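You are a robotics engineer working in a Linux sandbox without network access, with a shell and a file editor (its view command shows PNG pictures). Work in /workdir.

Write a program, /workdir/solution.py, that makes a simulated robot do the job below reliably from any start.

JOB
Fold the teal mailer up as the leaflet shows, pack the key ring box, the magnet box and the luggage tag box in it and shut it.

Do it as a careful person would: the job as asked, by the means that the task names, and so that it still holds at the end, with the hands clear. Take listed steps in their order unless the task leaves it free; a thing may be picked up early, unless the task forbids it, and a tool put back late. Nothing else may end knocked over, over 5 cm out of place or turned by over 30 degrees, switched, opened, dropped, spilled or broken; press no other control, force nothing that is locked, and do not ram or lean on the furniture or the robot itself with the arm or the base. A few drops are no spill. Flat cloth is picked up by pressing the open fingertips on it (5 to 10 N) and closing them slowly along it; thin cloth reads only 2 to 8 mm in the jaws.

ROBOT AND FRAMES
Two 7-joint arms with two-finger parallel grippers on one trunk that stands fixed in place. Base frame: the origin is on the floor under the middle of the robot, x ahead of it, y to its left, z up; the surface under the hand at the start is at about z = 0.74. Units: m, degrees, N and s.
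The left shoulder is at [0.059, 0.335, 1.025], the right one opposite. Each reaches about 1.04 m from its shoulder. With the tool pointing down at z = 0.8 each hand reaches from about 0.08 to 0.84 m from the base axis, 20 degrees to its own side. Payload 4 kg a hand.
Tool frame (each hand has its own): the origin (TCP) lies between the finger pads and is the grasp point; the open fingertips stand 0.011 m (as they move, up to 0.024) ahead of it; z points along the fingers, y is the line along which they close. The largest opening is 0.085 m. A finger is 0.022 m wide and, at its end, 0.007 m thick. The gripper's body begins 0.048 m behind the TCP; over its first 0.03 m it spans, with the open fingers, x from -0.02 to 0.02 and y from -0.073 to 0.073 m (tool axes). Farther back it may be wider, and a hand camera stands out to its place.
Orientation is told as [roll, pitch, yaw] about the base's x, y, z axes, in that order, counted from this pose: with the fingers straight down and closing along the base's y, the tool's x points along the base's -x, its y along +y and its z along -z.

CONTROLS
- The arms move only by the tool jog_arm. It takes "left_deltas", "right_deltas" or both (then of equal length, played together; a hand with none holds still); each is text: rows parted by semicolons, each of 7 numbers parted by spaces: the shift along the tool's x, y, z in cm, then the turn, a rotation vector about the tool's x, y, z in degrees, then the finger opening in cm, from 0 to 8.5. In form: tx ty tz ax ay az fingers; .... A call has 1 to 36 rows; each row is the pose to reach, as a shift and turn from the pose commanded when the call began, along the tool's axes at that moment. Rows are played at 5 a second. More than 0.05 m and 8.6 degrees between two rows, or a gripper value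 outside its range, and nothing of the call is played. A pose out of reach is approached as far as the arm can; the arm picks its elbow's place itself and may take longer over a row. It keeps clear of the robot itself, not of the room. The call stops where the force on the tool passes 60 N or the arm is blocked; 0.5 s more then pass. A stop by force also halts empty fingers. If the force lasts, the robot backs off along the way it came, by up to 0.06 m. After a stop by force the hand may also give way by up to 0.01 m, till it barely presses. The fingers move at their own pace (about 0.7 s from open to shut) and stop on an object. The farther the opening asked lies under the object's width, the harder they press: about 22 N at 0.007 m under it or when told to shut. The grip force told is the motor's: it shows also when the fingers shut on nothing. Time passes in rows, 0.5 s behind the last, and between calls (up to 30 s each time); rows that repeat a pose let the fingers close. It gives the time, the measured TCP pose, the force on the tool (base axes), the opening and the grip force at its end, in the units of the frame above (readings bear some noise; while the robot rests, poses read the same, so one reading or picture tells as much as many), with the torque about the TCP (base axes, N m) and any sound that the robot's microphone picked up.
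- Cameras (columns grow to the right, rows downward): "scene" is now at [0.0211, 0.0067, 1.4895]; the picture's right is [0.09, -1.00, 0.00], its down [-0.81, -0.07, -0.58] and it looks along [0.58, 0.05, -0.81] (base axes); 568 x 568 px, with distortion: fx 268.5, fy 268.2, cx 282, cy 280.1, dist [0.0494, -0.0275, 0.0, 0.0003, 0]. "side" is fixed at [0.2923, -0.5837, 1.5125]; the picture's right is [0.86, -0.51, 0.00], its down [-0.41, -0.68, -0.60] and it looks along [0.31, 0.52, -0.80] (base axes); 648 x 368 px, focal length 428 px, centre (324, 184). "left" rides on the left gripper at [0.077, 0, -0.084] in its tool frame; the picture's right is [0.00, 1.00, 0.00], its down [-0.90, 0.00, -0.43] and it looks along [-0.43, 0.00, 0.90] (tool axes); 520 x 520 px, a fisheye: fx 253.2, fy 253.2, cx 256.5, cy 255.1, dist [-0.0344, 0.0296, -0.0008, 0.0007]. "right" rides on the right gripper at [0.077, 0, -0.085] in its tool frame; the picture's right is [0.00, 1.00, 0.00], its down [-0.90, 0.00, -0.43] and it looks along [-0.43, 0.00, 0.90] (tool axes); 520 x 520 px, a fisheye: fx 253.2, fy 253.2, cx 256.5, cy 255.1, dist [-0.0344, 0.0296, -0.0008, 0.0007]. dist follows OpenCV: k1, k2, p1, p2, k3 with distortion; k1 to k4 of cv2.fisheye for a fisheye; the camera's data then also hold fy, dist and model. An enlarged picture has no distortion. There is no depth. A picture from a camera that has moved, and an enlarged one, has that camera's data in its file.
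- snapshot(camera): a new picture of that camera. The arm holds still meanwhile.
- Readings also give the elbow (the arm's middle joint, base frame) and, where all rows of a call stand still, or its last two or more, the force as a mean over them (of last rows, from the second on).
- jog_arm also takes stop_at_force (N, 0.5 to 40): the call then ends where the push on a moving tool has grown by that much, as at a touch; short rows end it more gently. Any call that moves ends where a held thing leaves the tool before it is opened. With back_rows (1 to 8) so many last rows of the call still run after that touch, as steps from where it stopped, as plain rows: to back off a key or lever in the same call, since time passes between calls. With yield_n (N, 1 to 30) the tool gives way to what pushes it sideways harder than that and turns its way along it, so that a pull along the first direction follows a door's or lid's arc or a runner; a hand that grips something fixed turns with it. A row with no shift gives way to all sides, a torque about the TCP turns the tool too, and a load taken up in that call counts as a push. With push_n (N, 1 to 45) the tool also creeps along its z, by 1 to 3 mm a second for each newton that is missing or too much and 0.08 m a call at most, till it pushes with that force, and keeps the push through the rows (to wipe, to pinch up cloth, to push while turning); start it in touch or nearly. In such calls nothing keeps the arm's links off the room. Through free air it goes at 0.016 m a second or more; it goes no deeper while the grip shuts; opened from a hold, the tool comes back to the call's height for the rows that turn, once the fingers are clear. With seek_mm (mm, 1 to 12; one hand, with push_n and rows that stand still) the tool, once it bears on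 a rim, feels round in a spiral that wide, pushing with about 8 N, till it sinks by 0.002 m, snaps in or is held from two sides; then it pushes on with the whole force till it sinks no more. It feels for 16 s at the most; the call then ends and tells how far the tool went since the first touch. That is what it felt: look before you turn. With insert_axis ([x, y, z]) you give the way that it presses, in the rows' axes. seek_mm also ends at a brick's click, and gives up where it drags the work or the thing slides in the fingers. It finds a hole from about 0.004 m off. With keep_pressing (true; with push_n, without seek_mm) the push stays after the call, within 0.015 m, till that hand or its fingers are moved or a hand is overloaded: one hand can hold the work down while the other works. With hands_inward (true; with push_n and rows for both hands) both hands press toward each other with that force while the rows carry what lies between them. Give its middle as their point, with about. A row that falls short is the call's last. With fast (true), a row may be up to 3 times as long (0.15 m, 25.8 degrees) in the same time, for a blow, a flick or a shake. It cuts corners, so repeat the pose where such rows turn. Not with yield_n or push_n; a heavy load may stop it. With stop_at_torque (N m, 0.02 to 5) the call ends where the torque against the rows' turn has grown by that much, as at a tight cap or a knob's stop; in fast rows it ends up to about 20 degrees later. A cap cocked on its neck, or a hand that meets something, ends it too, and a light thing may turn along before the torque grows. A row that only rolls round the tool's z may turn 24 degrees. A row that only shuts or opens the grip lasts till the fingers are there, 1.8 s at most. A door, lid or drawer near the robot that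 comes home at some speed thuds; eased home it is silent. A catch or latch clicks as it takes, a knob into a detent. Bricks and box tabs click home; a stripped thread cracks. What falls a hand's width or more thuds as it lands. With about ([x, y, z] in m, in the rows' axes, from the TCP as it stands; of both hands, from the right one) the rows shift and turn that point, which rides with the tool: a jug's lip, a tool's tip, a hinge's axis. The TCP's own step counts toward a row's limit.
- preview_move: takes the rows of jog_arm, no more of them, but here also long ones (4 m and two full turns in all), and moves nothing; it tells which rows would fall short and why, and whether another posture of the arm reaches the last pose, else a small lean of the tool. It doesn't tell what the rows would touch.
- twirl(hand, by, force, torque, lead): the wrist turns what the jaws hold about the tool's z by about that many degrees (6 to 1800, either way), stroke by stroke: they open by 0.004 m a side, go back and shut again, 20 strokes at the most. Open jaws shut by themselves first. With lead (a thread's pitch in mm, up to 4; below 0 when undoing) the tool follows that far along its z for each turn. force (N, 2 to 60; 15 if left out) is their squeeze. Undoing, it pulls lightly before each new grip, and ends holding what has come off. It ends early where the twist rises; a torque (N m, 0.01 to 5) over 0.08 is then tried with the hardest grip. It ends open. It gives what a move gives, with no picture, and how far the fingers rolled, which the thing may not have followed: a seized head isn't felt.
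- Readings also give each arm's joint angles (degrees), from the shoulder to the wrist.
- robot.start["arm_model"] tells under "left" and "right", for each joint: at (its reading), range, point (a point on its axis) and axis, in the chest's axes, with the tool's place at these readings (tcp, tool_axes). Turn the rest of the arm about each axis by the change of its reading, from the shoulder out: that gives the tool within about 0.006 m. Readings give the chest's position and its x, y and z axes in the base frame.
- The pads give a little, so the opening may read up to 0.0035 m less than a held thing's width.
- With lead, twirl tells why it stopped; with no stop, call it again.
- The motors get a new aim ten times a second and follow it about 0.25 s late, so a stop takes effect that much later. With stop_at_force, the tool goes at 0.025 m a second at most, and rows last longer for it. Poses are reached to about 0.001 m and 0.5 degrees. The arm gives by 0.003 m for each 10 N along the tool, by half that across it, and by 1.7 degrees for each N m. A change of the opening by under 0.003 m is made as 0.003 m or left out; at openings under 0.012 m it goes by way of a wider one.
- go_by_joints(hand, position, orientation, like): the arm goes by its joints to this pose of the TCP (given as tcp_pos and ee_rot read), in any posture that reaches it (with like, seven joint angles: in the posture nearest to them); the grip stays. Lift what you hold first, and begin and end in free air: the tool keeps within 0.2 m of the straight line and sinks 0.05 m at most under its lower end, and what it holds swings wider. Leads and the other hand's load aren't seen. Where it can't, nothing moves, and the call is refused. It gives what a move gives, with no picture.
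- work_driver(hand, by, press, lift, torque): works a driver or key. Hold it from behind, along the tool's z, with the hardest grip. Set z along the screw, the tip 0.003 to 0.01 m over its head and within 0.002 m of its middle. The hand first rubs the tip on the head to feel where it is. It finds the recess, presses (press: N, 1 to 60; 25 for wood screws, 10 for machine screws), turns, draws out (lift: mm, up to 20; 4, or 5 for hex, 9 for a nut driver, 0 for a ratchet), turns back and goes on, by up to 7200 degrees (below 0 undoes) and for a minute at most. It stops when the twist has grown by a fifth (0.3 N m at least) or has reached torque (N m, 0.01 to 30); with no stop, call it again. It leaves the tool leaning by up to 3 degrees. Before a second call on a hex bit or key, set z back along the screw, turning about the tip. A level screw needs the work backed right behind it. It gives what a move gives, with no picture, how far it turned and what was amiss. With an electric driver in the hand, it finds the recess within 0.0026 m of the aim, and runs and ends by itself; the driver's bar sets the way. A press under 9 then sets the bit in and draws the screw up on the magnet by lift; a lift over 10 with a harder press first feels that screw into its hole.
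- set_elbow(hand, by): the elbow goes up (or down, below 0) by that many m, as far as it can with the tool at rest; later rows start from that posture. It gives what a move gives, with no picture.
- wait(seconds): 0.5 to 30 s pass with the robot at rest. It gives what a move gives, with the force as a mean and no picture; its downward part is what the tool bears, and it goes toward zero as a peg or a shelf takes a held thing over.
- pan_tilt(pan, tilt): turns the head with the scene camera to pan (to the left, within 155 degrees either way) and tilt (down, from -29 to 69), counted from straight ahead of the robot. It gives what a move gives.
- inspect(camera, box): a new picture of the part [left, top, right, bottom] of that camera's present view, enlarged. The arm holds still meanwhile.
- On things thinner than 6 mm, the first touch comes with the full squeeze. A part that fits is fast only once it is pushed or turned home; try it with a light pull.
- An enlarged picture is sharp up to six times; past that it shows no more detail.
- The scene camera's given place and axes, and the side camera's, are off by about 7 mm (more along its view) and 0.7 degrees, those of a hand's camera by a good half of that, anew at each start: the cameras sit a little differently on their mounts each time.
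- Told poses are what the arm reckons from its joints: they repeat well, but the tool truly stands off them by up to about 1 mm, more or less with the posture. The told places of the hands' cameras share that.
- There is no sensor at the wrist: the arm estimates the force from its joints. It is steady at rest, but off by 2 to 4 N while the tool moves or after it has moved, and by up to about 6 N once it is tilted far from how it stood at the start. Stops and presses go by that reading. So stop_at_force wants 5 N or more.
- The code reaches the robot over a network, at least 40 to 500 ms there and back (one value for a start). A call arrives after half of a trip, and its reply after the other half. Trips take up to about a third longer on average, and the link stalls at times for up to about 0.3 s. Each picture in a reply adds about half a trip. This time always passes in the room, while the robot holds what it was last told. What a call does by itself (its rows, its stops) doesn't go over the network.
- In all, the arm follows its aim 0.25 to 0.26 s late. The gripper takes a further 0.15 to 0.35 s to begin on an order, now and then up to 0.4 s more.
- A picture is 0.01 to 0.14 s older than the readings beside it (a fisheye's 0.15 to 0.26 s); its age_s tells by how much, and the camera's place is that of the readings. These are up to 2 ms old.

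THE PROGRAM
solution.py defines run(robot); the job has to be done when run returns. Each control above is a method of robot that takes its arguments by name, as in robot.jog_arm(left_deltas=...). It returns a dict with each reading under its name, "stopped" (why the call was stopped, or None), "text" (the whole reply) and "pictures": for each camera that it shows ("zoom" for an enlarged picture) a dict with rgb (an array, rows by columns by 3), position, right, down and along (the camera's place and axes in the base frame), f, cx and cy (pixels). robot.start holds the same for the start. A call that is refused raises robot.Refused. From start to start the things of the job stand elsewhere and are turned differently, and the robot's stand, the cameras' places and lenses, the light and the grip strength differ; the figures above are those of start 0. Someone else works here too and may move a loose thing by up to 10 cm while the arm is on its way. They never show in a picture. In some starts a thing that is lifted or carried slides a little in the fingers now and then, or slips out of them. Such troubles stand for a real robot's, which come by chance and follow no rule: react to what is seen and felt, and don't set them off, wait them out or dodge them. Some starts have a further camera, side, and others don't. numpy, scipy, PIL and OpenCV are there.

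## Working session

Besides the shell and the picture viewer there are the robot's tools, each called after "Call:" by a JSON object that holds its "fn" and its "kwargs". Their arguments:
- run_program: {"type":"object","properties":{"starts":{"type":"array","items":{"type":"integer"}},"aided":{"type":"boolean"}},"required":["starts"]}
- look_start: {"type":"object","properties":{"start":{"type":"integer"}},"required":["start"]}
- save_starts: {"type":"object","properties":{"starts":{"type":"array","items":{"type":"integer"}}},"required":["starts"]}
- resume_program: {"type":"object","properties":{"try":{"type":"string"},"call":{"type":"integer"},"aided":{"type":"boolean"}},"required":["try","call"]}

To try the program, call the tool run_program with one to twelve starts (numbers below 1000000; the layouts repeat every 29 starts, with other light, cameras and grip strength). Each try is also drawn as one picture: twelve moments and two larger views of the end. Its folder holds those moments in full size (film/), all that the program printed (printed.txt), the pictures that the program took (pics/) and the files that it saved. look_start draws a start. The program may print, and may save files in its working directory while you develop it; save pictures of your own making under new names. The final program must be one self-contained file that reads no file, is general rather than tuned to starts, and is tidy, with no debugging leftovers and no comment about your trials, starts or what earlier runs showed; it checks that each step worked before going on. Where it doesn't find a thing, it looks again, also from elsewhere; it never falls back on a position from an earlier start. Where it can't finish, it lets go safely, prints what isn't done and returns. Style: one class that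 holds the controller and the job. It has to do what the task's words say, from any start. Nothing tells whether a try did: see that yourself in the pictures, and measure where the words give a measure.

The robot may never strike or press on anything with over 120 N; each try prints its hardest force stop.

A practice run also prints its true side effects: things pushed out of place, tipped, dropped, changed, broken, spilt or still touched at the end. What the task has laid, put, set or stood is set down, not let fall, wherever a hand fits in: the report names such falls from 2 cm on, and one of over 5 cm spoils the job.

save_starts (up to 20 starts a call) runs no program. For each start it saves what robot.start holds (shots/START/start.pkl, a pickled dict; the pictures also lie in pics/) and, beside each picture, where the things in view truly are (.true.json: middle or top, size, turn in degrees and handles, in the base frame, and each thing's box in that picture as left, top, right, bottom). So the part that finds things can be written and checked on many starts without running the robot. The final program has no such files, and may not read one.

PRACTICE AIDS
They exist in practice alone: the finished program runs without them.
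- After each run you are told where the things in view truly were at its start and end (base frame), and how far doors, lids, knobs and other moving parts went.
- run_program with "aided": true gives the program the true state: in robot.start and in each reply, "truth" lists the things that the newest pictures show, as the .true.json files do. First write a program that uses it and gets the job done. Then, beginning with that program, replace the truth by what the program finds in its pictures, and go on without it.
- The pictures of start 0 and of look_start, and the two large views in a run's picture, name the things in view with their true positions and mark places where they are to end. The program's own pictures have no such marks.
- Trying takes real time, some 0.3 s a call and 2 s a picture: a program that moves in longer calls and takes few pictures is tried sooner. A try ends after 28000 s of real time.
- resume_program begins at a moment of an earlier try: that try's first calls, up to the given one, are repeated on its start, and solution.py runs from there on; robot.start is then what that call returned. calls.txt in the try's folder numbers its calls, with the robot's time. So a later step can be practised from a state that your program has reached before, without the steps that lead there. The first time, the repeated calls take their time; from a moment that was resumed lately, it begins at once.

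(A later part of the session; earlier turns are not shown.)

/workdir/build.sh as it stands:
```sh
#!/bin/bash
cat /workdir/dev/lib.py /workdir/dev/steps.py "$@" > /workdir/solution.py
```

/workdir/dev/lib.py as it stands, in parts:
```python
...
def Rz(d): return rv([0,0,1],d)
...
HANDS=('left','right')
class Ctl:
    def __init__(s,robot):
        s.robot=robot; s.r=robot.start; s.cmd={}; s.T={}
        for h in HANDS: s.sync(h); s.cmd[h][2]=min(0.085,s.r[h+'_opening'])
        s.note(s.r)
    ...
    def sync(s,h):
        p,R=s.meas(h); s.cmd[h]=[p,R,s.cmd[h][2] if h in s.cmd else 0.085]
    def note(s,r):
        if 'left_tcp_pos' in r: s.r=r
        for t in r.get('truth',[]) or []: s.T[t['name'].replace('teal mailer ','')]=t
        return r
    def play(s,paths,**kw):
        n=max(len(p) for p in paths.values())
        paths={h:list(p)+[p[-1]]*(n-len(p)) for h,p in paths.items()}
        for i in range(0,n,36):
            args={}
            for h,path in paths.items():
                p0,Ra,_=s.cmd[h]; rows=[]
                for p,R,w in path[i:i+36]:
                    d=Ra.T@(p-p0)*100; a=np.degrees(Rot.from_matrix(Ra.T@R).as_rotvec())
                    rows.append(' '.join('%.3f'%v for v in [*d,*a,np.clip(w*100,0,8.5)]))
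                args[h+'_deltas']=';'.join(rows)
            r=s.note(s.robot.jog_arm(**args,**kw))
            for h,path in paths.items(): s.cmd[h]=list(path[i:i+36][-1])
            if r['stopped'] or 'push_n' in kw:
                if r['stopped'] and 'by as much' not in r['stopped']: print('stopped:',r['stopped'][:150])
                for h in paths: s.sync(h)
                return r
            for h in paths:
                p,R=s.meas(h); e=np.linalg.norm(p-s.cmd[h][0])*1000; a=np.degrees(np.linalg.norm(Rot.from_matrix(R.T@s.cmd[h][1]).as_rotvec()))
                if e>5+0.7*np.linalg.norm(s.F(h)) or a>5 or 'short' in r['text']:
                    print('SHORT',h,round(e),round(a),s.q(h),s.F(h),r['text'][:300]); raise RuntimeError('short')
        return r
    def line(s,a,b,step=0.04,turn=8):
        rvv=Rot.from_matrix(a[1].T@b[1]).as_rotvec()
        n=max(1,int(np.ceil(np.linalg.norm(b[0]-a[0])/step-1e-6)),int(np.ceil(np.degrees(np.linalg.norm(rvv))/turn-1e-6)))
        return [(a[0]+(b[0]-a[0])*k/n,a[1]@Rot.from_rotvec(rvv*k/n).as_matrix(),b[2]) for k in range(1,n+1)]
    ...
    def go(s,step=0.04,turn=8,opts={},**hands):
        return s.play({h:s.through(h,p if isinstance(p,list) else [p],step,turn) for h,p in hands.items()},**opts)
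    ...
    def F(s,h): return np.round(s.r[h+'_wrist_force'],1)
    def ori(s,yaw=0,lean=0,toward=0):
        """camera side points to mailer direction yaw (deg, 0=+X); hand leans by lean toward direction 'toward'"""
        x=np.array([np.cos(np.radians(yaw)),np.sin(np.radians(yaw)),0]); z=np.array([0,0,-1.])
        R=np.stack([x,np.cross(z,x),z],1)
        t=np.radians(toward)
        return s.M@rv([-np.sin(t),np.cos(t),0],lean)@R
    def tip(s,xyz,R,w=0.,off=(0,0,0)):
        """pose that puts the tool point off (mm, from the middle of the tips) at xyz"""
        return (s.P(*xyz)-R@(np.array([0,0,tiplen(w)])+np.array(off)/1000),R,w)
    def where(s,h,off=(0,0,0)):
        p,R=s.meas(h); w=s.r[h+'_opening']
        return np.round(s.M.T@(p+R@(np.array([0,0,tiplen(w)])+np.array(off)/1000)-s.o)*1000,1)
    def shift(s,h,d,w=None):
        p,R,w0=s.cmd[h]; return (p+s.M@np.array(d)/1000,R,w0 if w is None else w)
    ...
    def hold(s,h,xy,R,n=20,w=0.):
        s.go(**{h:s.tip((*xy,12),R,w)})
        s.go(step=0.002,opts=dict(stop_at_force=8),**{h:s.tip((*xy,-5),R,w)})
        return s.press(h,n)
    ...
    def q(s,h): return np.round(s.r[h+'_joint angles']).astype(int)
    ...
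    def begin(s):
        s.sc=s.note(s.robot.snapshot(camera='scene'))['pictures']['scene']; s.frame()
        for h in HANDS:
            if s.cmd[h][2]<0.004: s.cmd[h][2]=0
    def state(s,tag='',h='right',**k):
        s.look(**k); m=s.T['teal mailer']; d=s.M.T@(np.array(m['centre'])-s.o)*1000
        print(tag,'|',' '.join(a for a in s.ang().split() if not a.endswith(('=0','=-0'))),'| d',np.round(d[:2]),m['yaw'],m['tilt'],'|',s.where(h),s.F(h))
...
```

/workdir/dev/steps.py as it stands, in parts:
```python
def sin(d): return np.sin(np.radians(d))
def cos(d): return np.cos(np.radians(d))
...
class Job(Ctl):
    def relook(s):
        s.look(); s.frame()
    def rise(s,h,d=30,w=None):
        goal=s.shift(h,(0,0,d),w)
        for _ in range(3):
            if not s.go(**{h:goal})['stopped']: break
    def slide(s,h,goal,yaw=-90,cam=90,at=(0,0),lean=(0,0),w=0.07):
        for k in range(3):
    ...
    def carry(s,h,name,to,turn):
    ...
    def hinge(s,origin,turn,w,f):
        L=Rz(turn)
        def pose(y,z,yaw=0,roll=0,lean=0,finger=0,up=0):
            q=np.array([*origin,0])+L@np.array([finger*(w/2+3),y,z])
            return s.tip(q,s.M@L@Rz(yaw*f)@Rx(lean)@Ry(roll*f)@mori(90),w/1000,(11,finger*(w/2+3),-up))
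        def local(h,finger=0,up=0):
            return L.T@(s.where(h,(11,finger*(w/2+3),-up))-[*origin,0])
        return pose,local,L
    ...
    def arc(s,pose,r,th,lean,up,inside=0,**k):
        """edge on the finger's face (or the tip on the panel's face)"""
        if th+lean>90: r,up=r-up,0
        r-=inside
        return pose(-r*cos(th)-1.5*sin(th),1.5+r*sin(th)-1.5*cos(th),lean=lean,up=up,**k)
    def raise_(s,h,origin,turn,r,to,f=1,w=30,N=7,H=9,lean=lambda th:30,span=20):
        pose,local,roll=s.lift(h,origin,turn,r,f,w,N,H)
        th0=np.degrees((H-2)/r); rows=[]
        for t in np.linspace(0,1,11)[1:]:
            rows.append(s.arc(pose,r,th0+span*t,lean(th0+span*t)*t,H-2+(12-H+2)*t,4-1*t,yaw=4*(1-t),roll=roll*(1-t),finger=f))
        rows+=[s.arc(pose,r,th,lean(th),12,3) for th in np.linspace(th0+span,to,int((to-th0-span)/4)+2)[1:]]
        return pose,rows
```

```bash
cd /workdir; cat > dev/e5.py <<'E'
def run(robot):
    c=Job(robot); c.begin()
    c.carry('right','magnet box',(0.45,-0.5),0)
    c.slide('left',(0.39,-0.09)); c.state('slid')
    RL=c.ori(180,20,180)
    c.go(left=[c.tip((-100,0,70),c.ori(135),0.07),c.tip((-172,0,50),RL,0.07)],right=[c.tip((220,100,200),c.ori(90),0.03),c.tip((120,100,200),c.ori(180),0.03),c.tip((-20,270,100),c.ori(-90),0.03)])
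    c.hold('left',(-172,0),RL,n=35,w=0.07); c.relook()
    pose,rows=c.raise_('right',(-20,51.5),180,218.8,120,f=-1,N=6,H=12,lean=lambda th:np.clip((th-20)/4,0,25))
    c.state('lifted'); print(c.q('right'),c.q('left'))
    for i in range(0,len(rows),5):
        c.go(right=rows[i:i+5]); c.state('up %d'%i)
    print(c.q('right'))
    for r in (160,110,80,55):
        c.go(right=c.arc(pose,r,122,25,0),step=0.015); c.state('r %d'%r)
    for th in (135,145,155,165):
        c.go(right=c.arc(pose,55,th,25-(th-122)*0.4,0),step=0.005); c.state('th %d'%th)
    c.note(robot.wait(seconds=5)); c.state('held')
    c.go(right=[c.arc(pose,55,th,25,0) for th in (150,135,122)]+[c.arc(pose,r,122,25,0) for r in (100,150,215)]+[c.arc(pose,215,th,15,0) for th in (110,100,90,80,70)],step=0.02); c.state('rel')
E
./build.sh dev/e5.py
```

```text
(no output)
```

Call:
{"fn": "resume_program", "kwargs": {"try": "016_start8", "call": 2, "aided": true}}

```text
start 8: the program ran to its end; ended at 98 s after 66 calls; force stops 0; side effects: gift mailer back is still touched; gift mailer left inner is still touched; picture: runs/020_start8/film.png
truly, at the start (base frame, m): teal mailer middle [0.459, 0.048, 0.741], turned -89.0 degrees; key ring box middle [0.623, 0.255, 0.748], turned -148.0 degrees; teal mailer inside top [0.463, 0.048, 0.743], turned -89.0 degrees; magnet box middle [0.521, -0.246, 0.748], turned -138.0 degrees; luggage tag box middle [0.626, 0.408, 0.748], turned 128.0 degrees; teal mailer right back ear middle [0.543, -0.068, 0.741], turned to 0.0 degrees (shut 90.0, open 0.0); teal mailer right wall top middle [0.462, -0.117, 0.741], turned to -0.0 degrees (shut 90.0, open 0.0); teal mailer right outer wall middle [0.461, -0.082, 0.741], turned to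 -0.0 degrees (shut 90.0, open 0.0); teal mailer right inner wall middle [0.463, -0.151, 0.741], turned to -0.0 degrees (shut 90.0, open 0.0); teal mailer right lid wing middle [0.625, -0.059, 0.741], turned to 0.0 degrees (shut 90.0, open 0.0); teal mailer back wall middle [0.542, 0.049, 0.741], turned to -0.0 degrees (shut 90.0, open 0.0); teal mailer right front ear middle [0.38, -0.071, 0.741], turned to -0.0 degrees (shut 90.0, open 0.0); teal mailer lid middle [0.623, 0.051, 0.741], turned to -0.0 degrees (shut 90.0, open 0.0); teal mailer front wall middle [0.376, 0.046, 0.741], turned to 0.0 degrees (shut 90.0, open 0.0); teal mailer left inner wall middle [0.455, 0.247, 0.741], turned to -0.0 degrees (shut 90.0, open 0.0); teal mailer tuck flap middle [0.701, 0.052, 0.741], turned to -0.0 degrees (shut 90.0, open 0.0)
truly, at the end (base frame, m): teal mailer middle [0.388, -0.086, 0.742], turned -88.0 degrees; key ring box middle [0.623, 0.255, 0.748], turned -148.0 degrees; teal mailer inside top [0.392, -0.086, 0.743], turned -88.0 degrees; magnet box middle [0.45, -0.5, 0.748], turned -180.0 degrees; luggage tag box middle [0.626, 0.408, 0.748], turned 128.0 degrees; teal mailer left wall top middle [0.382, 0.079, 0.741], turned to -0.5 degrees (shut 90.0, open 0.0); teal mailer left inner wall middle [0.381, 0.113, 0.741], turned to 0.6 degrees (shut 90.0, open 0.0); teal mailer back wall middle [0.411, -0.085, 0.757], turned to 151.0 degrees (shut 90.0, open 0.0); teal mailer left outer wall middle [0.383, 0.044, 0.742], turned to 0.0 degrees (shut 90.0, open 0.0); teal mailer left back ear middle [0.417, 0.025, 0.771], turned to -48.8 degrees (shut 90.0, open 0.0); teal mailer lid middle [0.335, -0.087, 0.783], turned to 16.0 degrees (shut 90.0, open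 0.0); teal mailer left lid wing middle [0.332, 0.023, 0.783], turned to 0.0 degrees (shut 90.0, open 0.0); teal mailer left front ear middle [0.302, 0.029, 0.742], turned to 1.4 degrees (shut 90.0, open 0.0); teal mailer front wall middle [0.305, -0.089, 0.742], turned to 0.1 degrees (shut 90.0, open 0.0); teal mailer right back ear middle [0.425, -0.194, 0.771], turned to -48.8 degrees (shut 90.0, open 0.0); teal mailer right lid wing middle [0.339, -0.198, 0.783], turned to 0.0 degrees (shut 90.0, open 0.0)
truly, parts that move: teal mailer right back ear turns from 90 (shut) to 0 (open) degrees: 0 at the start, -68.4 to 0 on the way, -48.8 at the end; teal mailer right wall top turns from 90 (shut) to 0 (open) degrees: -0 at the start, -0 to -0 on the way, 0 at the end; teal mailer right outer wall turns from 90 (shut) to 0 (open) degrees: -0 at the start, -0 to 0.1 on the way, 0.1 at the end; teal mailer right inner wall turns from 90 (shut) to 0 (open) degrees: -0 at the start, -0 to -0 on the way, -0 at the end; teal mailer right lid wing turns from 90 (shut) to 0 (open) degrees: 0 at the start, 0 to 0 on the way, 0 at the end; teal mailer back wall turns from 90 (shut) to 0 (open) degrees: -0 at the start, -0 to 159.6 on the way, 151 at the end; teal mailer right front ear turns from 90 (shut) to 0 (open) degrees: -0 at the start, -0 to -0 on the way, 0 at the end; teal mailer lid turns from 90 (shut) to 0 (open) degrees: -0 at the start, -0 to 32.7 on the way, 16 at the end
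grip 0.0541 20.3
stopped: stopped in row 6 (left hand): the held thing left the tool; the commanded pose is now the measured one
stopped: stopped in row 2 (left hand): the held thing left the tool; the commanded pose is now the measured one
slid |  | d [0. 0.] -87.0 0 | [417.3  37.7 104.6] [ 0.8  0.8 -1.6]
lifted | bw=2 l=2 | d [ 1. -2.] -88.0 0 | [-19.5 280.8   7.3] [ 8.5 -0.5  0.7]
[ -5  76 -65  59  52  64 136] [  5  42 -24 126 -17   7 -98]
up 0 | bw=6 l=8 tf=3 | d [ 1. -2.] -88.0 0 | [-18.9 274.7  39.4] [ 7.4 -2.9  1.5]
up 5 | bw=10 lbe=1 lfe=1 low=1 l=14 tf=6 | d [ 1. -2.] -88.0 1 | [-19.6 263.5  72.2] [ 5.4 -2.4 -0.1]
up 10 | bw=17 lbe=1 lfe=1 liw=1 l=32 tf=7 | d [ 1. -2.] -88.0 1 | [-21.9 220.7 131.6] [ 0.2  0.5 -1.9]
up 15 | bw=36 lbe=1 lfe=1 liw=1 l=33 tf=6 | d [ 1. -2.] -88.0 0 | [-21.3 162.1 176.9] [ 0.   0.8 -2.5]
up 20 | bw=57 lbe=1 lfe=1 liw=1 l=32 tf=5 | d [ 1. -2.] -88.0 0 | [-21.8  93.6 200.4] [ 1.6 -0.3 -0.9]
up 25 | bw=77 lbe=1 lfe=1 liw=1 l=31 tf=5 | d [ 1. -2.] -88.0 0 | [-21.   24.7 199.9] [ 1.4  0.9 -1.6]
up 30 | bw=98 lbe=1 lfe=1 liw=1 l=29 tf=4 | d [ 1. -2.] -88.0 0 | [-21.5 -40.9 175.9] [ 0.6  0.5 -1.3]
[ -2  54 -71  84  28  88 115]
r 160 | bw=105 lbe=1 lfe=1 liw=1 l=28 tf=2 | d [ 1. -2.] -88.0 0 | [-21.6 -24.3 134.8] [0.  0.1 1.3]
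r 110 | bw=111 lbe=1 lfe=1 liw=1 l=24 tf=1 | d [ 1. -2.] -88.0 0 | [-21.8   1.6  92.2] [-0.8 -0.9  0.6]
r 80 | bw=117 lbe=1 lfe=1 liw=1 l=21 tf=1 | d [ 1. -2.] -88.0 0 | [-22.   17.2  67.6] [0.  0.5 2.4]
r 55 | bw=122 lbe=1 lfe=1 liw=1 l=16 tf=1 | d [ 1. -2.] -88.0 0 | [-21.9  30.9  45.7] [-0.5 -2.   2.5]
th 135 | bw=134 lfe=1 liw=1 l=16 tf=1 | d [ 1. -2.] -88.0 0 | [-22.6  21.4  39.6] [ 3.2 -0.2 -0.9]
th 145 | bw=139 lbe=-4 lfe=1 liw=1 l=16 rbe=-4 tf=1 | d [ 1. -2.] -88.0 0 | [-22.   18.3  36.7] [7.6 1.1 5.9]
th 155 | bw=145 lbe=-17 lfe=1 liw=1 l=16 rbe=-17 tf=1 | d [ 1. -2.] -88.0 0 | [-22.4  14.7  32.2] [ 6.3 -0.8 13.6]
th 165 | bw=149 lbe=-26 lfe=1 liw=1 l=16 rbe=-26 tf=1 | d [ 1. -2.] -88.0 0 | [-23.   12.8  30.1] [ 8.5 -1.1 24.3]
held | bw=160 lbe=-68 lfe=1 liw=1 l=16 rbe=-68 tf=1 | d [ 1. -2.] -88.0 0 | [-22.8   7.8  20.5] [3.5 0.3 7.6]
stopped: stopped in row 3 (right hand): the held thing left the tool; the commanded pose is now the measured one
rel | bw=151 lbe=-49 lfe=1 liw=1 l=16 rbe=-49 tf=1 | d [ 1. -2.] -88.0 0 | [-21.6  10.4  26.1] [ 0.8 -0.2  1.4]
```

```bash
cd /workdir; python3 - <<'E'
s=open('dev/lib.py').read()
s=s.replace("""            if r['stopped'] or 'push_n' in kw:""","""            if r['stopped'] and 'held thing' in r['stopped'] and not getattr(s,'carrying',False):
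                k=i+int(r['stopped'].split('row ')[1].split()[0].strip(':,'))-1
                for h in paths: s.sync(h)
                lead={h:s.line(s.cmd[h],p[min(k,n-1)]) for h,p in paths.items()}; m=max(map(len,lead.values()))
                return s.play({h:lead[h]+lead[h][-1:]*(m-len(lead[h]))+p[k+1:] for h,p in paths.items()},**kw)
            if r['stopped'] or 'push_n' in kw:""")
open('dev/lib.py','w').write(s)
E
cat > dev/e6.py <<'E'
def run(robot):
    c=Job(robot); c.begin()
    c.carry('right','magnet box',(0.45,-0.5),0)
    c.slide('left',(0.44,-0.05)); c.state('slid')
    RL=c.ori(90,30,180)
    c.go(left=c.tip((-20,83,50),RL),right=[c.tip((200,-60,120),c.ori(90),0.04),c.tip((0,-140,80),c.ori(90),0.04)])
    c.hold('left',(-20,83),RL,n=30); c.relook()
    pose,rows=c.raise_('right',(0,51.5),0,166.2,62,f=1,w=40,N=6,H=12,lean=lambda th:np.clip((th-10)/3,0,15))
    c.state('lifted')
    for i in range(0,len(rows),7):
        c.go(right=rows[i:i+7]); c.state('up %d'%i)
    c.go(right=rows[::-1][:14]+[c.tip((0,-150,60),c.ori(90),0.04)]); c.state('down')
    c.rise('left',50); c.state('free'); c.relook()
    c.go(left=[c.tip((-20,40,100),RL),c.tip((-15,0,60),RL)])
    c.hold('left',(-15,0),RL,n=35); c.relook(); c.state('floor held')
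    pose,rows=c.raise_('right',(0,-51.5),0,63.2,80,f=1,w=40,N=8,H=9,lean=lambda th:10)
    c.state('lifted')
    for i in range(0,len(rows),7):
        c.go(right=rows[i:i+7]); c.state('up %d'%i)
    c.go(right=c.tip((0,-135,50),c.ori(90),0.04)); c.rise('left',60); c.state('free'); c.relook()
E
./build.sh dev/e6.py
```

```text
(no output)
```

Call:
{"fn": "resume_program", "kwargs": {"try": "016_start8", "call": 2, "aided": true}}

```text
start 8: the program crashed; ended at 46 s after 19 calls; force stops 0; side effects: none; picture: runs/021_start8/film.png
truly, at the start (base frame, m): teal mailer middle [0.459, 0.048, 0.741], turned -89.0 degrees; key ring box middle [0.623, 0.255, 0.748], turned -148.0 degrees; teal mailer inside top [0.463, 0.048, 0.743], turned -89.0 degrees; magnet box middle [0.521, -0.246, 0.748], turned -138.0 degrees; luggage tag box middle [0.626, 0.408, 0.748], turned 128.0 degrees; teal mailer right back ear middle [0.543, -0.068, 0.741], turned to 0.0 degrees (shut 90.0, open 0.0); teal mailer right wall top middle [0.462, -0.117, 0.741], turned to -0.0 degrees (shut 90.0, open 0.0); teal mailer right outer wall middle [0.461, -0.082, 0.741], turned to -0.0 degrees (shut 90.0, open 0.0); teal mailer right inner wall middle [0.463, -0.151, 0.741], turned to -0.0 degrees (shut 90.0, open 0.0); teal mailer right lid wing middle [0.625, -0.059, 0.741], turned to 0.0 degrees (shut 90.0, open 0.0); teal mailer back wall middle [0.542, 0.049, 0.741], turned to -0.0 degrees (shut 90.0, open 0.0); teal mailer right front ear middle [0.38, -0.071, 0.741], turned to -0.0 degrees (shut 90.0, open 0.0); teal mailer lid middle [0.623, 0.051, 0.741], turned to -0.0 degrees (shut 90.0, open 0.0); teal mailer front wall middle [0.376, 0.046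, 0.741], turned to 0.0 degrees (shut 90.0, open 0.0); teal mailer left inner wall middle [0.455, 0.247, 0.741], turned to -0.0 degrees (shut 90.0, open 0.0); teal mailer tuck flap middle [0.701, 0.052, 0.741], turned to -0.0 degrees (shut 90.0, open 0.0)
truly, at the end (base frame, m): teal mailer middle [0.44, -0.05, 0.741], turned -88.0 degrees; key ring box middle [0.623, 0.255, 0.748], turned -148.0 degrees; teal mailer inside top [0.444, -0.05, 0.743], turned -88.0 degrees; magnet box middle [0.45, -0.501, 0.748], turned -180.0 degrees; luggage tag box middle [0.626, 0.408, 0.748], turned 128.0 degrees; teal mailer front wall middle [0.358, -0.053, 0.742], turned to 0.1 degrees (shut 90.0, open 0.0); teal mailer back wall middle [0.524, -0.047, 0.742], turned to 0.0 degrees (shut 90.0, open 0.0); teal mailer right outer wall middle [0.445, -0.18, 0.742], turned to 0.1 degrees (shut 90.0, open 0.0); teal mailer right front ear middle [0.363, -0.17, 0.742], turned to 0.1 degrees (shut 90.0, open 0.0); teal mailer right back ear middle [0.526, -0.164, 0.742], turned to 0.0 degrees (shut 90.0, open 0.0); teal mailer right wall top middle [0.446, -0.215, 0.742], turned to -0.0 degrees (shut 90.0, open 0.0); teal mailer left outer wall middle [0.436, 0.08, 0.742], turned to 0.1 degrees (shut 90.0, open 0.0); teal mailer left front ear middle [0.355, 0.064, 0.742], turned to 0.0 degrees (shut 90.0, open 0.0); teal mailer left back ear middle [0.518, 0.07, 0.742], turned to 0.1 degrees (shut 90.0, open 0.0); teal mailer lid middle [0.605, -0.044, 0.742], turned to -0.0 degrees (shut 90.0, open 0.0); teal mailer right inner wall middle [0.448, -0.249, 0.742], turned to -0.0 degrees (shut 90.0, open 0.0)
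truly, parts that move: teal mailer right back ear turns from 90 (shut) to 0 (open) degrees: 0 at the start, 0 to 0 on the way, 0 at the end; teal mailer right wall top turns from 90 (shut) to 0 (open) degrees: -0 at the start, -0 to -0 on the way, -0 at the end; teal mailer right outer wall turns from 90 (shut) to 0 (open) degrees: -0 at the start, -0 to 0.1 on the way, 0.1 at the end; teal mailer right inner wall turns from 90 (shut) to 0 (open) degrees: -0 at the start, -0 to -0 on the way, -0 at the end; teal mailer right lid wing turns from 90 (shut) to 0 (open) degrees: 0 at the start, 0 to 0 on the way, 0 at the end; teal mailer back wall turns from 90 (shut) to 0 (open) degrees: -0 at the start, -0 to -0 on the way, 0 at the end; teal mailer right front ear turns from 90 (shut) to 0 (open) degrees: -0 at the start, -0 to 0.1 on the way, 0.1 at the end; teal mailer lid turns from 90 (shut) to 0 (open) degrees: -0 at the start, -0 to -0 on the way, -0 at the end
grip 0.0541 20.3
SHORT left 9 0 [ 34  49 -23  82  23  54 -60] [-0.5  0.3 -1.5] t: 45.9
left_tcp_pos: [0.4365, -0.0722, 0.8099]
left_ee_rot: [-0.6, 0.9, 175.2]
left_wrist_force: [-0.5, 0.3, -1.5]
left_ft_torque: [-0.08, -0.19, -0.03]
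left_opening: 0.0694
left_finger_force: 0.0
left_joint angles: [34.5, 48.9, -23.3, 81.7, 23.0, 53.9, -59.5]
left_elbow: [0.3231, 0.1559, 1.303]
ri
Traceback (most recent call last):
  File "solution.py", line 186, in run
    c.slide('left',(0.44,-0.05)); c.state('slid')
    ~~~~~~~^^^^^^^^^^^^^^^^^^^^^
  File "solution.py", line 137, in slide
    if k: s.rise(h,60)
          ~~~~~~^^^^^^
  File "solution.py", line 126, in rise
    if not s.go(**{h:goal})['stopped']: break
           ~~~~^^^^^^^^^^^^
  File "solution.py", line 62, in go
    return s.play({h:s.through(h,p if isinstance(p,list) else [p],step,turn) for h,p in hands.items()},**opts)
           ~~~~~~^^^^^^^^^^^^^^^^^^^^^^^^^^^^^^^^^^^^^^^^^^^^^^^^^^^^^^^^^^^^^^^^^^^^^^^^^^^^^^^^^^^^^^^^^^^^^
  File "solution.py", line 51, in play
    print('SHORT',h,round(e),round(a),s.q(h),s.F(h),r['text'][:300]); raise RuntimeError('short')
                                                                      ^^^^^^^^^^^^^^^^^^^^^^^^^^^
RuntimeError: short
```

```bash
cd /workdir; cat > dev/e7.py <<'E'
def run(robot):
    c=Job(robot); c.begin()
    R=c.ori(90)
    def raw(rows,**k):
        r=c.note(robot.jog_arm(left_deltas=rows,**k)); t=r['text'].split('\n')
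        print(rows[:22],k.get('push_n'),k.get('keep_pressing'),c.where('left'),c.F('left'),[l for l in t if not l.startswith(('left_','right_','t:','chest','head'))])
    for keep in (True,False):
        c.go(left=c.tip((0,0,20),R)); c.go(left=c.tip((0,0,-5),R),step=0.002,opts=dict(stop_at_force=8)); print('touch',c.where('left'),c.F('left'))
        raw(';'.join(['0 0 0 0 0 0 0']*6),push_n=25,keep_pressing=keep)
        raw('0 0 0 0 0 0 0')
        raw('0 0 -0.2 0 0 0 0')
        raw('0 0 -2.8 0 0 0 0')
        c.sync('left')
    c.go(left=c.tip((0,0,-5),R),step=0.002,opts=dict(stop_at_force=8)); print('touch',c.where('left'),c.F('left'))
    raw(';'.join(['0 0 0 0 0 0 0']*6),push_n=25,keep_pressing=True)
    raw('0 0 -3 0 0 0 0')
E
./build.sh dev/e7.py
```

```text
(no output)
```

Call:
{"fn": "resume_program", "kwargs": {"try": "016_start8", "call": 2}}

```text
start 8: the program crashed; ended at 16 s after 1 calls; force stops 0; side effects: none; picture: runs/022_start8/film.png
truly, at the start (base frame, m): teal mailer middle [0.459, 0.048, 0.741], turned -89.0 degrees; key ring box middle [0.623, 0.255, 0.748], turned -148.0 degrees; teal mailer inside top [0.463, 0.048, 0.743], turned -89.0 degrees; magnet box middle [0.521, -0.246, 0.748], turned -138.0 degrees; luggage tag box middle [0.626, 0.408, 0.748], turned 128.0 degrees; teal mailer right back ear middle [0.543, -0.068, 0.741], turned to 0.0 degrees (shut 90.0, open 0.0); teal mailer right wall top middle [0.462, -0.117, 0.741], turned to -0.0 degrees (shut 90.0, open 0.0); teal mailer right outer wall middle [0.461, -0.082, 0.741], turned to -0.0 degrees (shut 90.0, open 0.0); teal mailer right inner wall middle [0.463, -0.151, 0.741], turned to -0.0 degrees (shut 90.0, open 0.0); teal mailer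 right lid wing middle [0.625, -0.059, 0.741], turned to 0.0 degrees (shut 90.0, open 0.0); teal mailer back wall middle [0.542, 0.049, 0.741], turned to -0.0 degrees (shut 90.0, open 0.0); teal mailer right front ear middle [0.38, -0.071, 0.741], turned to -0.0 degrees (shut 90.0, open 0.0); teal mailer lid middle [0.623, 0.051, 0.741], turned to -0.0 degrees (shut 90.0, open 0.0); teal mailer front wall middle [0.376, 0.046, 0.741], turned to 0.0 degrees (shut 90.0, open 0.0); teal mailer left inner wall middle [0.455, 0.247, 0.741], turned to -0.0 degrees (shut 90.0, open 0.0); teal mailer tuck flap middle [0.701, 0.052, 0.741], turned to -0.0 degrees (shut 90.0, open 0.0)
truly, at the end (base frame, m): teal mailer middle [0.459, 0.048, 0.741], turned -89.0 degrees; key ring box middle [0.623, 0.255, 0.748], turned -148.0 degrees; teal mailer inside top [0.463, 0.048, 0.743], turned -89.0 degrees; magnet box middle [0.521, -0.246, 0.748], turned -138.0 degrees; luggage tag box middle [0.626, 0.408, 0.748], turned 128.0 degrees; teal mailer left inner wall middle [0.455, 0.247, 0.741], turned to -0.0 degrees (shut 90.0, open 0.0); teal mailer left wall top middle [0.456, 0.213, 0.741], turned to -0.0 degrees (shut 90.0, open 0.0); teal mailer left outer wall middle [0.457, 0.178, 0.741], turned to -0.0 degrees (shut 90.0, open 0.0); teal mailer right inner wall middle [0.463, -0.151, 0.741], turned to -0.0 degrees (shut 90.0, open 0.0); teal mailer left front ear middle [0.375, 0.164, 0.741], turned to -0.0 degrees (shut 90.0, open 0.0); teal mailer left back ear middle [0.538, 0.167, 0.741], turned to 0.0 degrees (shut 90.0, open 0.0); teal mailer right wall top middle [0.462, -0.117, 0.741], turned to -0.0 degrees (shut 90.0, open 0.0); teal mailer right outer wall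 middle [0.461, -0.082, 0.741], turned to -0.0 degrees (shut 90.0, open 0.0); teal mailer left lid wing middle [0.621, 0.161, 0.741], turned to 0.0 degrees (shut 90.0, open 0.0); teal mailer right front ear middle [0.38, -0.071, 0.741], turned to -0.0 degrees (shut 90.0, open 0.0); teal mailer right back ear middle [0.543, -0.068, 0.741], turned to 0.0 degrees (shut 90.0, open 0.0)
truly, parts that move: teal mailer right back ear turns from 90 (shut) to 0 (open) degrees: 0 at the start, 0 to 0 on the way, 0 at the end; teal mailer right wall top turns from 90 (shut) to 0 (open) degrees: -0 at the start, -0 to -0 on the way, -0 at the end; teal mailer right outer wall turns from 90 (shut) to 0 (open) degrees: -0 at the start, -0 to -0 on the way, -0 at the end; teal mailer right inner wall turns from 90 (shut) to 0 (open) degrees: -0 at the start, -0 to -0 on the way, -0 at the end; teal mailer right lid wing turns from 90 (shut) to 0 (open) degrees: 0 at the start, 0 to 0 on the way, 0 at the end; teal mailer back wall turns from 90 (shut) to 0 (open) degrees: -0 at the start, -0 to -0 on the way, -0 at the end; teal mailer right front ear turns from 90 (shut) to 0 (open) degrees: -0 at the start, -0 to -0 on the way, -0 at the end; teal mailer lid turns from 90 (shut) to 0 (open) degrees: -0 at the start, -0 to -0 on the way, -0 at the end
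Traceback (most recent call last):
  File "solution.py", line 184, in run
    c=Job(robot); c.begin()
                  ~~~~~~~^^
  File "solution.py", line 108, in begin
    s.sc=s.note(s.robot.snapshot(camera='scene'))['pictures']['scene']; s.frame()
                                                                        ~~~~~~~^^
  File "solution.py", line 64, in frame
    m=s.T['teal mailer']; s.o=np.array([m['centre'][0],m['centre'][1],0.74]);
      ~~~^^^^^^^^^^^^^^^
KeyError: 'teal mailer'
```

Call:
{"fn": "resume_program", "kwargs": {"try": "016_start8", "call": 2, "aided": true}}

```text
start 8: the program ran to its end; ended at 40 s after 16 calls; force stops 0; side effects: none; picture: runs/023_start8/film.png
truly, at the start (base frame, m): teal mailer middle [0.459, 0.048, 0.741], turned -89.0 degrees; key ring box middle [0.623, 0.255, 0.748], turned -148.0 degrees; teal mailer inside top [0.463, 0.048, 0.743], turned -89.0 degrees; magnet box middle [0.521, -0.246, 0.748], turned -138.0 degrees; luggage tag box middle [0.626, 0.408, 0.748], turned 128.0 degrees; teal mailer right back ear middle [0.543, -0.068, 0.741], turned to 0.0 degrees (shut 90.0, open 0.0); teal mailer right wall top middle [0.462, -0.117, 0.741], turned to -0.0 degrees (shut 90.0, open 0.0); teal mailer right outer wall middle [0.461, -0.082, 0.741], turned to -0.0 degrees (shut 90.0, open 0.0); teal mailer right inner wall middle [0.463, -0.151, 0.741], turned to -0.0 degrees (shut 90.0, open 0.0); teal mailer right lid wing middle [0.625, -0.059, 0.741], turned to 0.0 degrees (shut 90.0, open 0.0); teal mailer back wall middle [0.542, 0.049, 0.741], turned to -0.0 degrees (shut 90.0, open 0.0); teal mailer right front ear middle [0.38, -0.071, 0.741], turned to -0.0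 degrees (shut 90.0, open 0.0); teal mailer lid middle [0.623, 0.051, 0.741], turned to -0.0 degrees (shut 90.0, open 0.0); teal mailer front wall middle [0.376, 0.046, 0.741], turned to 0.0 degrees (shut 90.0, open 0.0); teal mailer left inner wall middle [0.455, 0.247, 0.741], turned to -0.0 degrees (shut 90.0, open 0.0); teal mailer tuck flap middle [0.701, 0.052, 0.741], turned to -0.0 degrees (shut 90.0, open 0.0)
truly, at the end (base frame, m): teal mailer middle [0.459, 0.048, 0.742], turned -89.0 degrees; key ring box middle [0.623, 0.255, 0.748], turned -148.0 degrees; teal mailer inside top [0.463, 0.048, 0.743], turned -89.0 degrees; magnet box middle [0.521, -0.246, 0.748], turned -138.0 degrees; luggage tag box middle [0.626, 0.408, 0.748], turned 128.0 degrees; teal mailer front wall middle [0.376, 0.046, 0.742], turned to 0.0 degrees (shut 90.0, open 0.0); teal mailer back wall middle [0.542, 0.049, 0.742], turned to -0.0 degrees (shut 90.0, open 0.0); teal mailer left outer wall middle [0.457, 0.178, 0.742], turned to 0.0 degrees (shut 90.0, open 0.0); teal mailer right outer wall middle [0.461, -0.082, 0.742], turned to 0.0 degrees (shut 90.0, open 0.0); teal mailer left back ear middle [0.538, 0.167, 0.742], turned to 0.0 degrees (shut 90.0, open 0.0); teal mailer left front ear middle [0.375, 0.164, 0.742], turned to 0.0 degrees (shut 90.0, open 0.0); teal mailer right back ear middle [0.543, -0.068, 0.742], turned to 0.0 degrees (shut 90.0, open 0.0); teal mailer right front ear middle [0.38, -0.071, 0.742], turned to 0.0 degrees (shut 90.0, open 0.0); teal mailer lid middle [0.624, 0.051, 0.741], turned to 0.0 degrees (shut 90.0, open 0.0); teal mailer left wall top middle [0.456, 0.213, 0.742], turned to -0.0 degrees (shut 90.0, open 0.0); teal mailer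 right wall top middle [0.462, -0.117, 0.742], turned to -0.0 degrees (shut 90.0, open 0.0)
truly, parts that move: teal mailer right back ear turns from 90 (shut) to 0 (open) degrees: 0 at the start, 0 to 0 on the way, 0 at the end; teal mailer right wall top turns from 90 (shut) to 0 (open) degrees: -0 at the start, -0 to -0 on the way, -0 at the end; teal mailer right outer wall turns from 90 (shut) to 0 (open) degrees: -0 at the start, -0 to -0 on the way, 0 at the end; teal mailer right inner wall turns from 90 (shut) to 0 (open) degrees: -0 at the start, -0 to -0 on the way, -0 at the end; teal mailer right lid wing turns from 90 (shut) to 0 (open) degrees: 0 at the start, 0 to 0 on the way, 0 at the end; teal mailer back wall turns from 90 (shut) to 0 (open) degrees: -0 at the start, -0 to -0 on the way, -0 at the end; teal mailer right front ear turns from 90 (shut) to 0 (open) degrees: -0 at the start, -0 to -0 on the way, 0 at the end; teal mailer lid turns from 90 (shut) to 0 (open) degrees: -0 at the start, -0 to -0 on the way, 0 at the end
touch [0.7 0.8 2.4] [-1.  -0.7  1. ]
0 0 0 0 0 0 0;0 0 0 0  25 True [0.8 0.9 1.9] [-7.2  4.4 25.8] ["left joints allow a turn about the tool's z of: [270.0, -190.0]"]
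0 0 0 0 0 0 0 None None [0.8 0.9 1.9] [-7.2  4.1 25.8] ["left joints allow a turn about the tool's z of: [270.0, -190.0]"]
0 0 -0.2 0 0 0 0 None None [0.8 0.9 2. ] [-6.2  3.4 22. ] ["left joints allow a turn about the tool's z of: [270.0, -190.0]"]
0 0 -2.8 0 0 0 0 None None [ 1.   1.  19.6] [-0.7  0.  -0.4] ["left joints allow a turn about the tool's z of: [270.0, -190.0]"]
touch [-0.2 -0.5  2.6] [-0.8 -1.6  0.9]
0 0 0 0 0 0 0;0 0 0 0  25 False [-0.1 -0.4  2.1] [-6.7  3.2 25.6] ["left joints allow a turn about the tool's z of: [270.0, -190.0]"]
0 0 0 0 0 0 0 None None [-0.1 -0.4  2.1] [-6.5  3.2 25.5] ["left joints allow a turn about the tool's z of: [270.0, -190.0]"]
0 0 -0.2 0 0 0 0 None None [-0.1 -0.4  2.2] [-5.8  2.5 21.8] ["left joints allow a turn about the tool's z of: [260.0, -190.0]"]
0 0 -2.8 0 0 0 0 None None [-0.1 -0.5 19.2] [ 0.3 -0.6 -1.2] ["left joints allow a turn about the tool's z of: [260.0, -190.0]"]
touch [0.6 0.1 2.5] [ 0.1 -0.2  1.7]
0 0 0 0 0 0 0;0 0 0 0  25 True [0.6 0.1 2. ] [-5.8  4.5 24.8] ["left joints allow a turn about the tool's z of: [260.0, -190.0]"]
0 0 -3 0 0 0 0 None None [ 0.1  0.4 19.8] [-0.2 -1.3 -1.2] ["left joints allow a turn about the tool's z of: [260.0, -190.0]"]
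```

```bash
cd /workdir; python3 - <<'E'
s=open('dev/lib.py').read()
s=s.replace("""                for h in paths: s.sync(h)
                return r
            for h in paths:""","""                for h in paths: s.sync(h); s.unsure[h]=not r['stopped']
                return r
            for h in paths:""")
s=s.replace("if e>5+0.7*np.linalg.norm(s.F(h)) or a>5 or 'short' in r['text']:","if e>5+0.8*np.linalg.norm(s.F(h))+20*s.unsure[h] or a>5:")
s=s.replace("s.cmd={}; s.T={}","s.cmd={}; s.T={}; s.unsure={h:False for h in HANDS}")
s=s.replace("r['text'][:300]); raise","r['text'][-200:]); raise")
open('dev/lib.py','w').write(s)
s=open('dev/steps.py').read()
s=s.replace("""        goal=s.shift(h,(0,0,d),w)
        for _ in range(3):
            if not s.go(**{h:goal})['stopped']: break
""","""        s.go(**{h:s.shift(h,(0,0,d),w)}); s.free(h)
    def free(s,h):
        if s.unsure[h]: s.sync(h); s.unsure[h]=False
""")
s=s.replace("""        th0=np.degrees((H-2)/r); rows=[]
""","""        th0=np.degrees((H-2)/r); rows=[]
        dy=local(h,f,H-2)[1]+r*cos(th0)+1.5*sin(th0); print('dy',round(dy,1))
        pose=s.hinge(np.array(origin)+(Rz(turn)@[0,dy,0])[:2],turn,w,f)[0]
""").replace("H-2+(12-H+2)*t,4-1*t,","H-2+(12-H+2)*t,0,").replace("lean(th),12,3)","lean(th),12,0)")
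open('dev/steps.py','w').write(s)
s=open('dev/e6.py').read()
s=s.replace("c.state('down')","c.free('right'); c.state('down')").replace("0.04)); c.rise('left',60)","0.04)); c.free('right'); c.rise('left',60)")
open('dev/e6.py','w').write(s)
E
./build.sh dev/e6.py
```

```text
(no output)
```

Call:
{"fn": "resume_program", "kwargs": {"try": "016_start8", "call": 2, "aided": true}}

```text
start 8: the program ran to its end; ended at 102 s after 69 calls; force stops 0; side effects: none; picture: runs/024_start8/film.png
truly, at the start (base frame, m): teal mailer middle [0.459, 0.048, 0.741], turned -89.0 degrees; key ring box middle [0.623, 0.255, 0.748], turned -148.0 degrees; teal mailer inside top [0.463, 0.048, 0.743], turned -89.0 degrees; magnet box middle [0.521, -0.246, 0.748], turned -138.0 degrees; luggage tag box middle [0.626, 0.408, 0.748], turned 128.0 degrees; teal mailer right back ear middle [0.543, -0.068, 0.741], turned to 0.0 degrees (shut 90.0, open 0.0); teal mailer right wall top middle [0.462, -0.117, 0.741], turned to -0.0 degrees (shut 90.0, open 0.0); teal mailer right outer wall middle [0.461, -0.082, 0.741], turned to -0.0 degrees (shut 90.0, open 0.0); teal mailer right inner wall middle [0.463, -0.151, 0.741], turned to -0.0 degrees (shut 90.0, open 0.0); teal mailer right lid wing middle [0.625, -0.059, 0.741], turned to 0.0 degrees (shut 90.0, open 0.0); teal mailer back wall middle [0.542, 0.049, 0.741], turned to -0.0 degrees (shut 90.0, open 0.0); teal mailer right front ear middle [0.38, -0.071, 0.741], turned to -0.0 degrees (shut 90.0, open 0.0); teal mailer lid middle [0.623, 0.051, 0.741], turned to -0.0 degrees (shut 90.0, open 0.0); teal mailer front wall middle [0.376, 0.046, 0.741], turned to 0.0 degrees (shut 90.0, open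 0.0); teal mailer left inner wall middle [0.455, 0.247, 0.741], turned to -0.0 degrees (shut 90.0, open 0.0); teal mailer tuck flap middle [0.701, 0.052, 0.741], turned to -0.0 degrees (shut 90.0, open 0.0)
truly, at the end (base frame, m): teal mailer middle [0.447, -0.048, 0.76], turned -88.0 degrees; key ring box middle [0.623, 0.255, 0.748], turned -148.0 degrees; teal mailer inside top [0.452, -0.048, 0.76], turned -88.0 degrees; magnet box middle [0.45, -0.501, 0.748], turned -180.0 degrees; luggage tag box middle [0.626, 0.408, 0.748], turned 128.0 degrees; teal mailer front wall middle [0.384, -0.05, 0.806], turned to 39.4 degrees (shut 90.0, open 0.0); teal mailer back wall middle [0.527, -0.045, 0.742], turned to 21.0 degrees (shut 90.0, open 0.0); teal mailer left front ear middle [0.38, 0.067, 0.805], turned to 0.0 degrees (shut 90.0, open 0.0); teal mailer left outer wall middle [0.442, 0.082, 0.76], turned to 0.2 degrees (shut 90.0, open 0.0); teal mailer left back ear middle [0.521, 0.072, 0.742], turned to 0.2 degrees (shut 90.0, open 0.0); teal mailer right front ear middle [0.389, -0.168, 0.805], turned to 0.0 degrees (shut 90.0, open 0.0); teal mailer left wall top middle [0.441, 0.117, 0.761], turned to 0.0 degrees (shut 90.0, open 0.0); teal mailer right outer wall middle [0.452, -0.178, 0.76], turned to 0.2 degrees (shut 90.0, open 0.0); teal mailer right back ear middle [0.53, -0.162, 0.742], turned to 0.0 degrees (shut 90.0, open 0.0); teal mailer lid middle [0.608, -0.042, 0.742], turned to -0.2 degrees (shut 90.0, open 0.0); teal mailer left inner wall middle [0.44, 0.151, 0.761], turned to -0.0 degrees (shut 90.0, open 0.0)
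truly, parts that move: teal mailer right back ear turns from 90 (shut) to 0 (open) degrees: 0 at the start, 0 to 0 on the way, 0 at the end; teal mailer right wall top turns from 90 (shut) to 0 (open) degrees: -0 at the start, -0 to -0 on the way, 0 at the end; teal mailer right outer wall turns from 90 (shut) to 0 (open) degrees: -0 at the start, -0 to 1.1 on the way, 0.2 at the end; teal mailer right inner wall turns from 90 (shut) to 0 (open) degrees: -0 at the start, -0 to -0 on the way, -0 at the end; teal mailer right lid wing turns from 90 (shut) to 0 (open) degrees: 0 at the start, 0 to 0 on the way, 0 at the end; teal mailer back wall turns from 90 (shut) to 0 (open) degrees: -0 at the start, -0 to 60.3 on the way, 21 at the end; teal mailer right front ear turns from 90 (shut) to 0 (open) degrees: -0 at the start, -0 to -0 on the way, 0 at the end; teal mailer lid turns from 90 (shut) to 0 (open) degrees: -0 at the start, -0.3 to 0.3 on the way, -0.2 at the end
grip 0.0541 20.3
slid |  | d [0. 0.] -88.0 0 | [450.9  -6.4 104.7] [-1.1  0.6 -2.1]
dy 2.5
lifted | bw=4 fw=1 low=1 | d [1. 2.] -88.0 4 | [   1.2 -124.6    6.3] [-6.8 -0.8  0.5]
up 0 | bw=15 fw=7 low=2 | d [1. 4.] -88.0 15 | [   0.4 -115.2   40.6] [-6.  -2.7 -1.6]
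up 7 | bw=37 fw=7 low=3 | d [ 1. 13.] -88.0 37 | [  0.4 -83.3  92.4] [-5.2 -1.3  0.6]
up 14 | bw=60 fw=6 low=3 | d [ 1. 29.] -88.0 61 | [ -0.1 -29.5 135.5] [-1.  -0.6  0.2]
down | bw=20 fw=1 low=4 | d [1. 6.] -88.0 20 | [  -0.6 -145.8   60.3] [-0.5 -0.5 -1.5]
free | bw=20 fw=1 low=1 | d [-1.  4.] -88.0 20 | [  -0.7 -145.4   60.2] [ 0.9 -1.  -1.1]
floor held | bw=20 fw=1 low=1 row=1 | d [0. 0.] -88.0 0 | [   0.1 -145.9   60.5] [ 0.9 -0.4 -0.6]
dy 4.6
lifted | bw=20 fw=7 | d [1. 4.] -88.0 0 | [   1.7 -122.3    4.2] [-8.7 -0.9 -2. ]
up 0 | bw=21 fw=18 | d [1. 5.] -88.0 0 | [   1.4 -117.    11.6] [-9.  -3.6 -3.4]
up 7 | bw=21 fw=39 | d [1. 5.] -88.0 0 | [   0.9 -104.9   30.6] [-11.3  -2.5   3.3]
up 14 | bw=21 fw=71 | d [1. 6.] -88.0 0 | [ -0.8 -76.5  48.5] [-4.1  0.4 -0.4]
up 21 | bw=21 fw=82 | d [1. 6.] -88.0 0 | [ -0.6 -65.1  51.5] [-3.5 -1.9 -2.1]
free | bw=21 fw=39 | d [0. 6.] -88.0 18 | [  -1.8 -129.4   51.5] [-0.9 -1.  -1.8]
```

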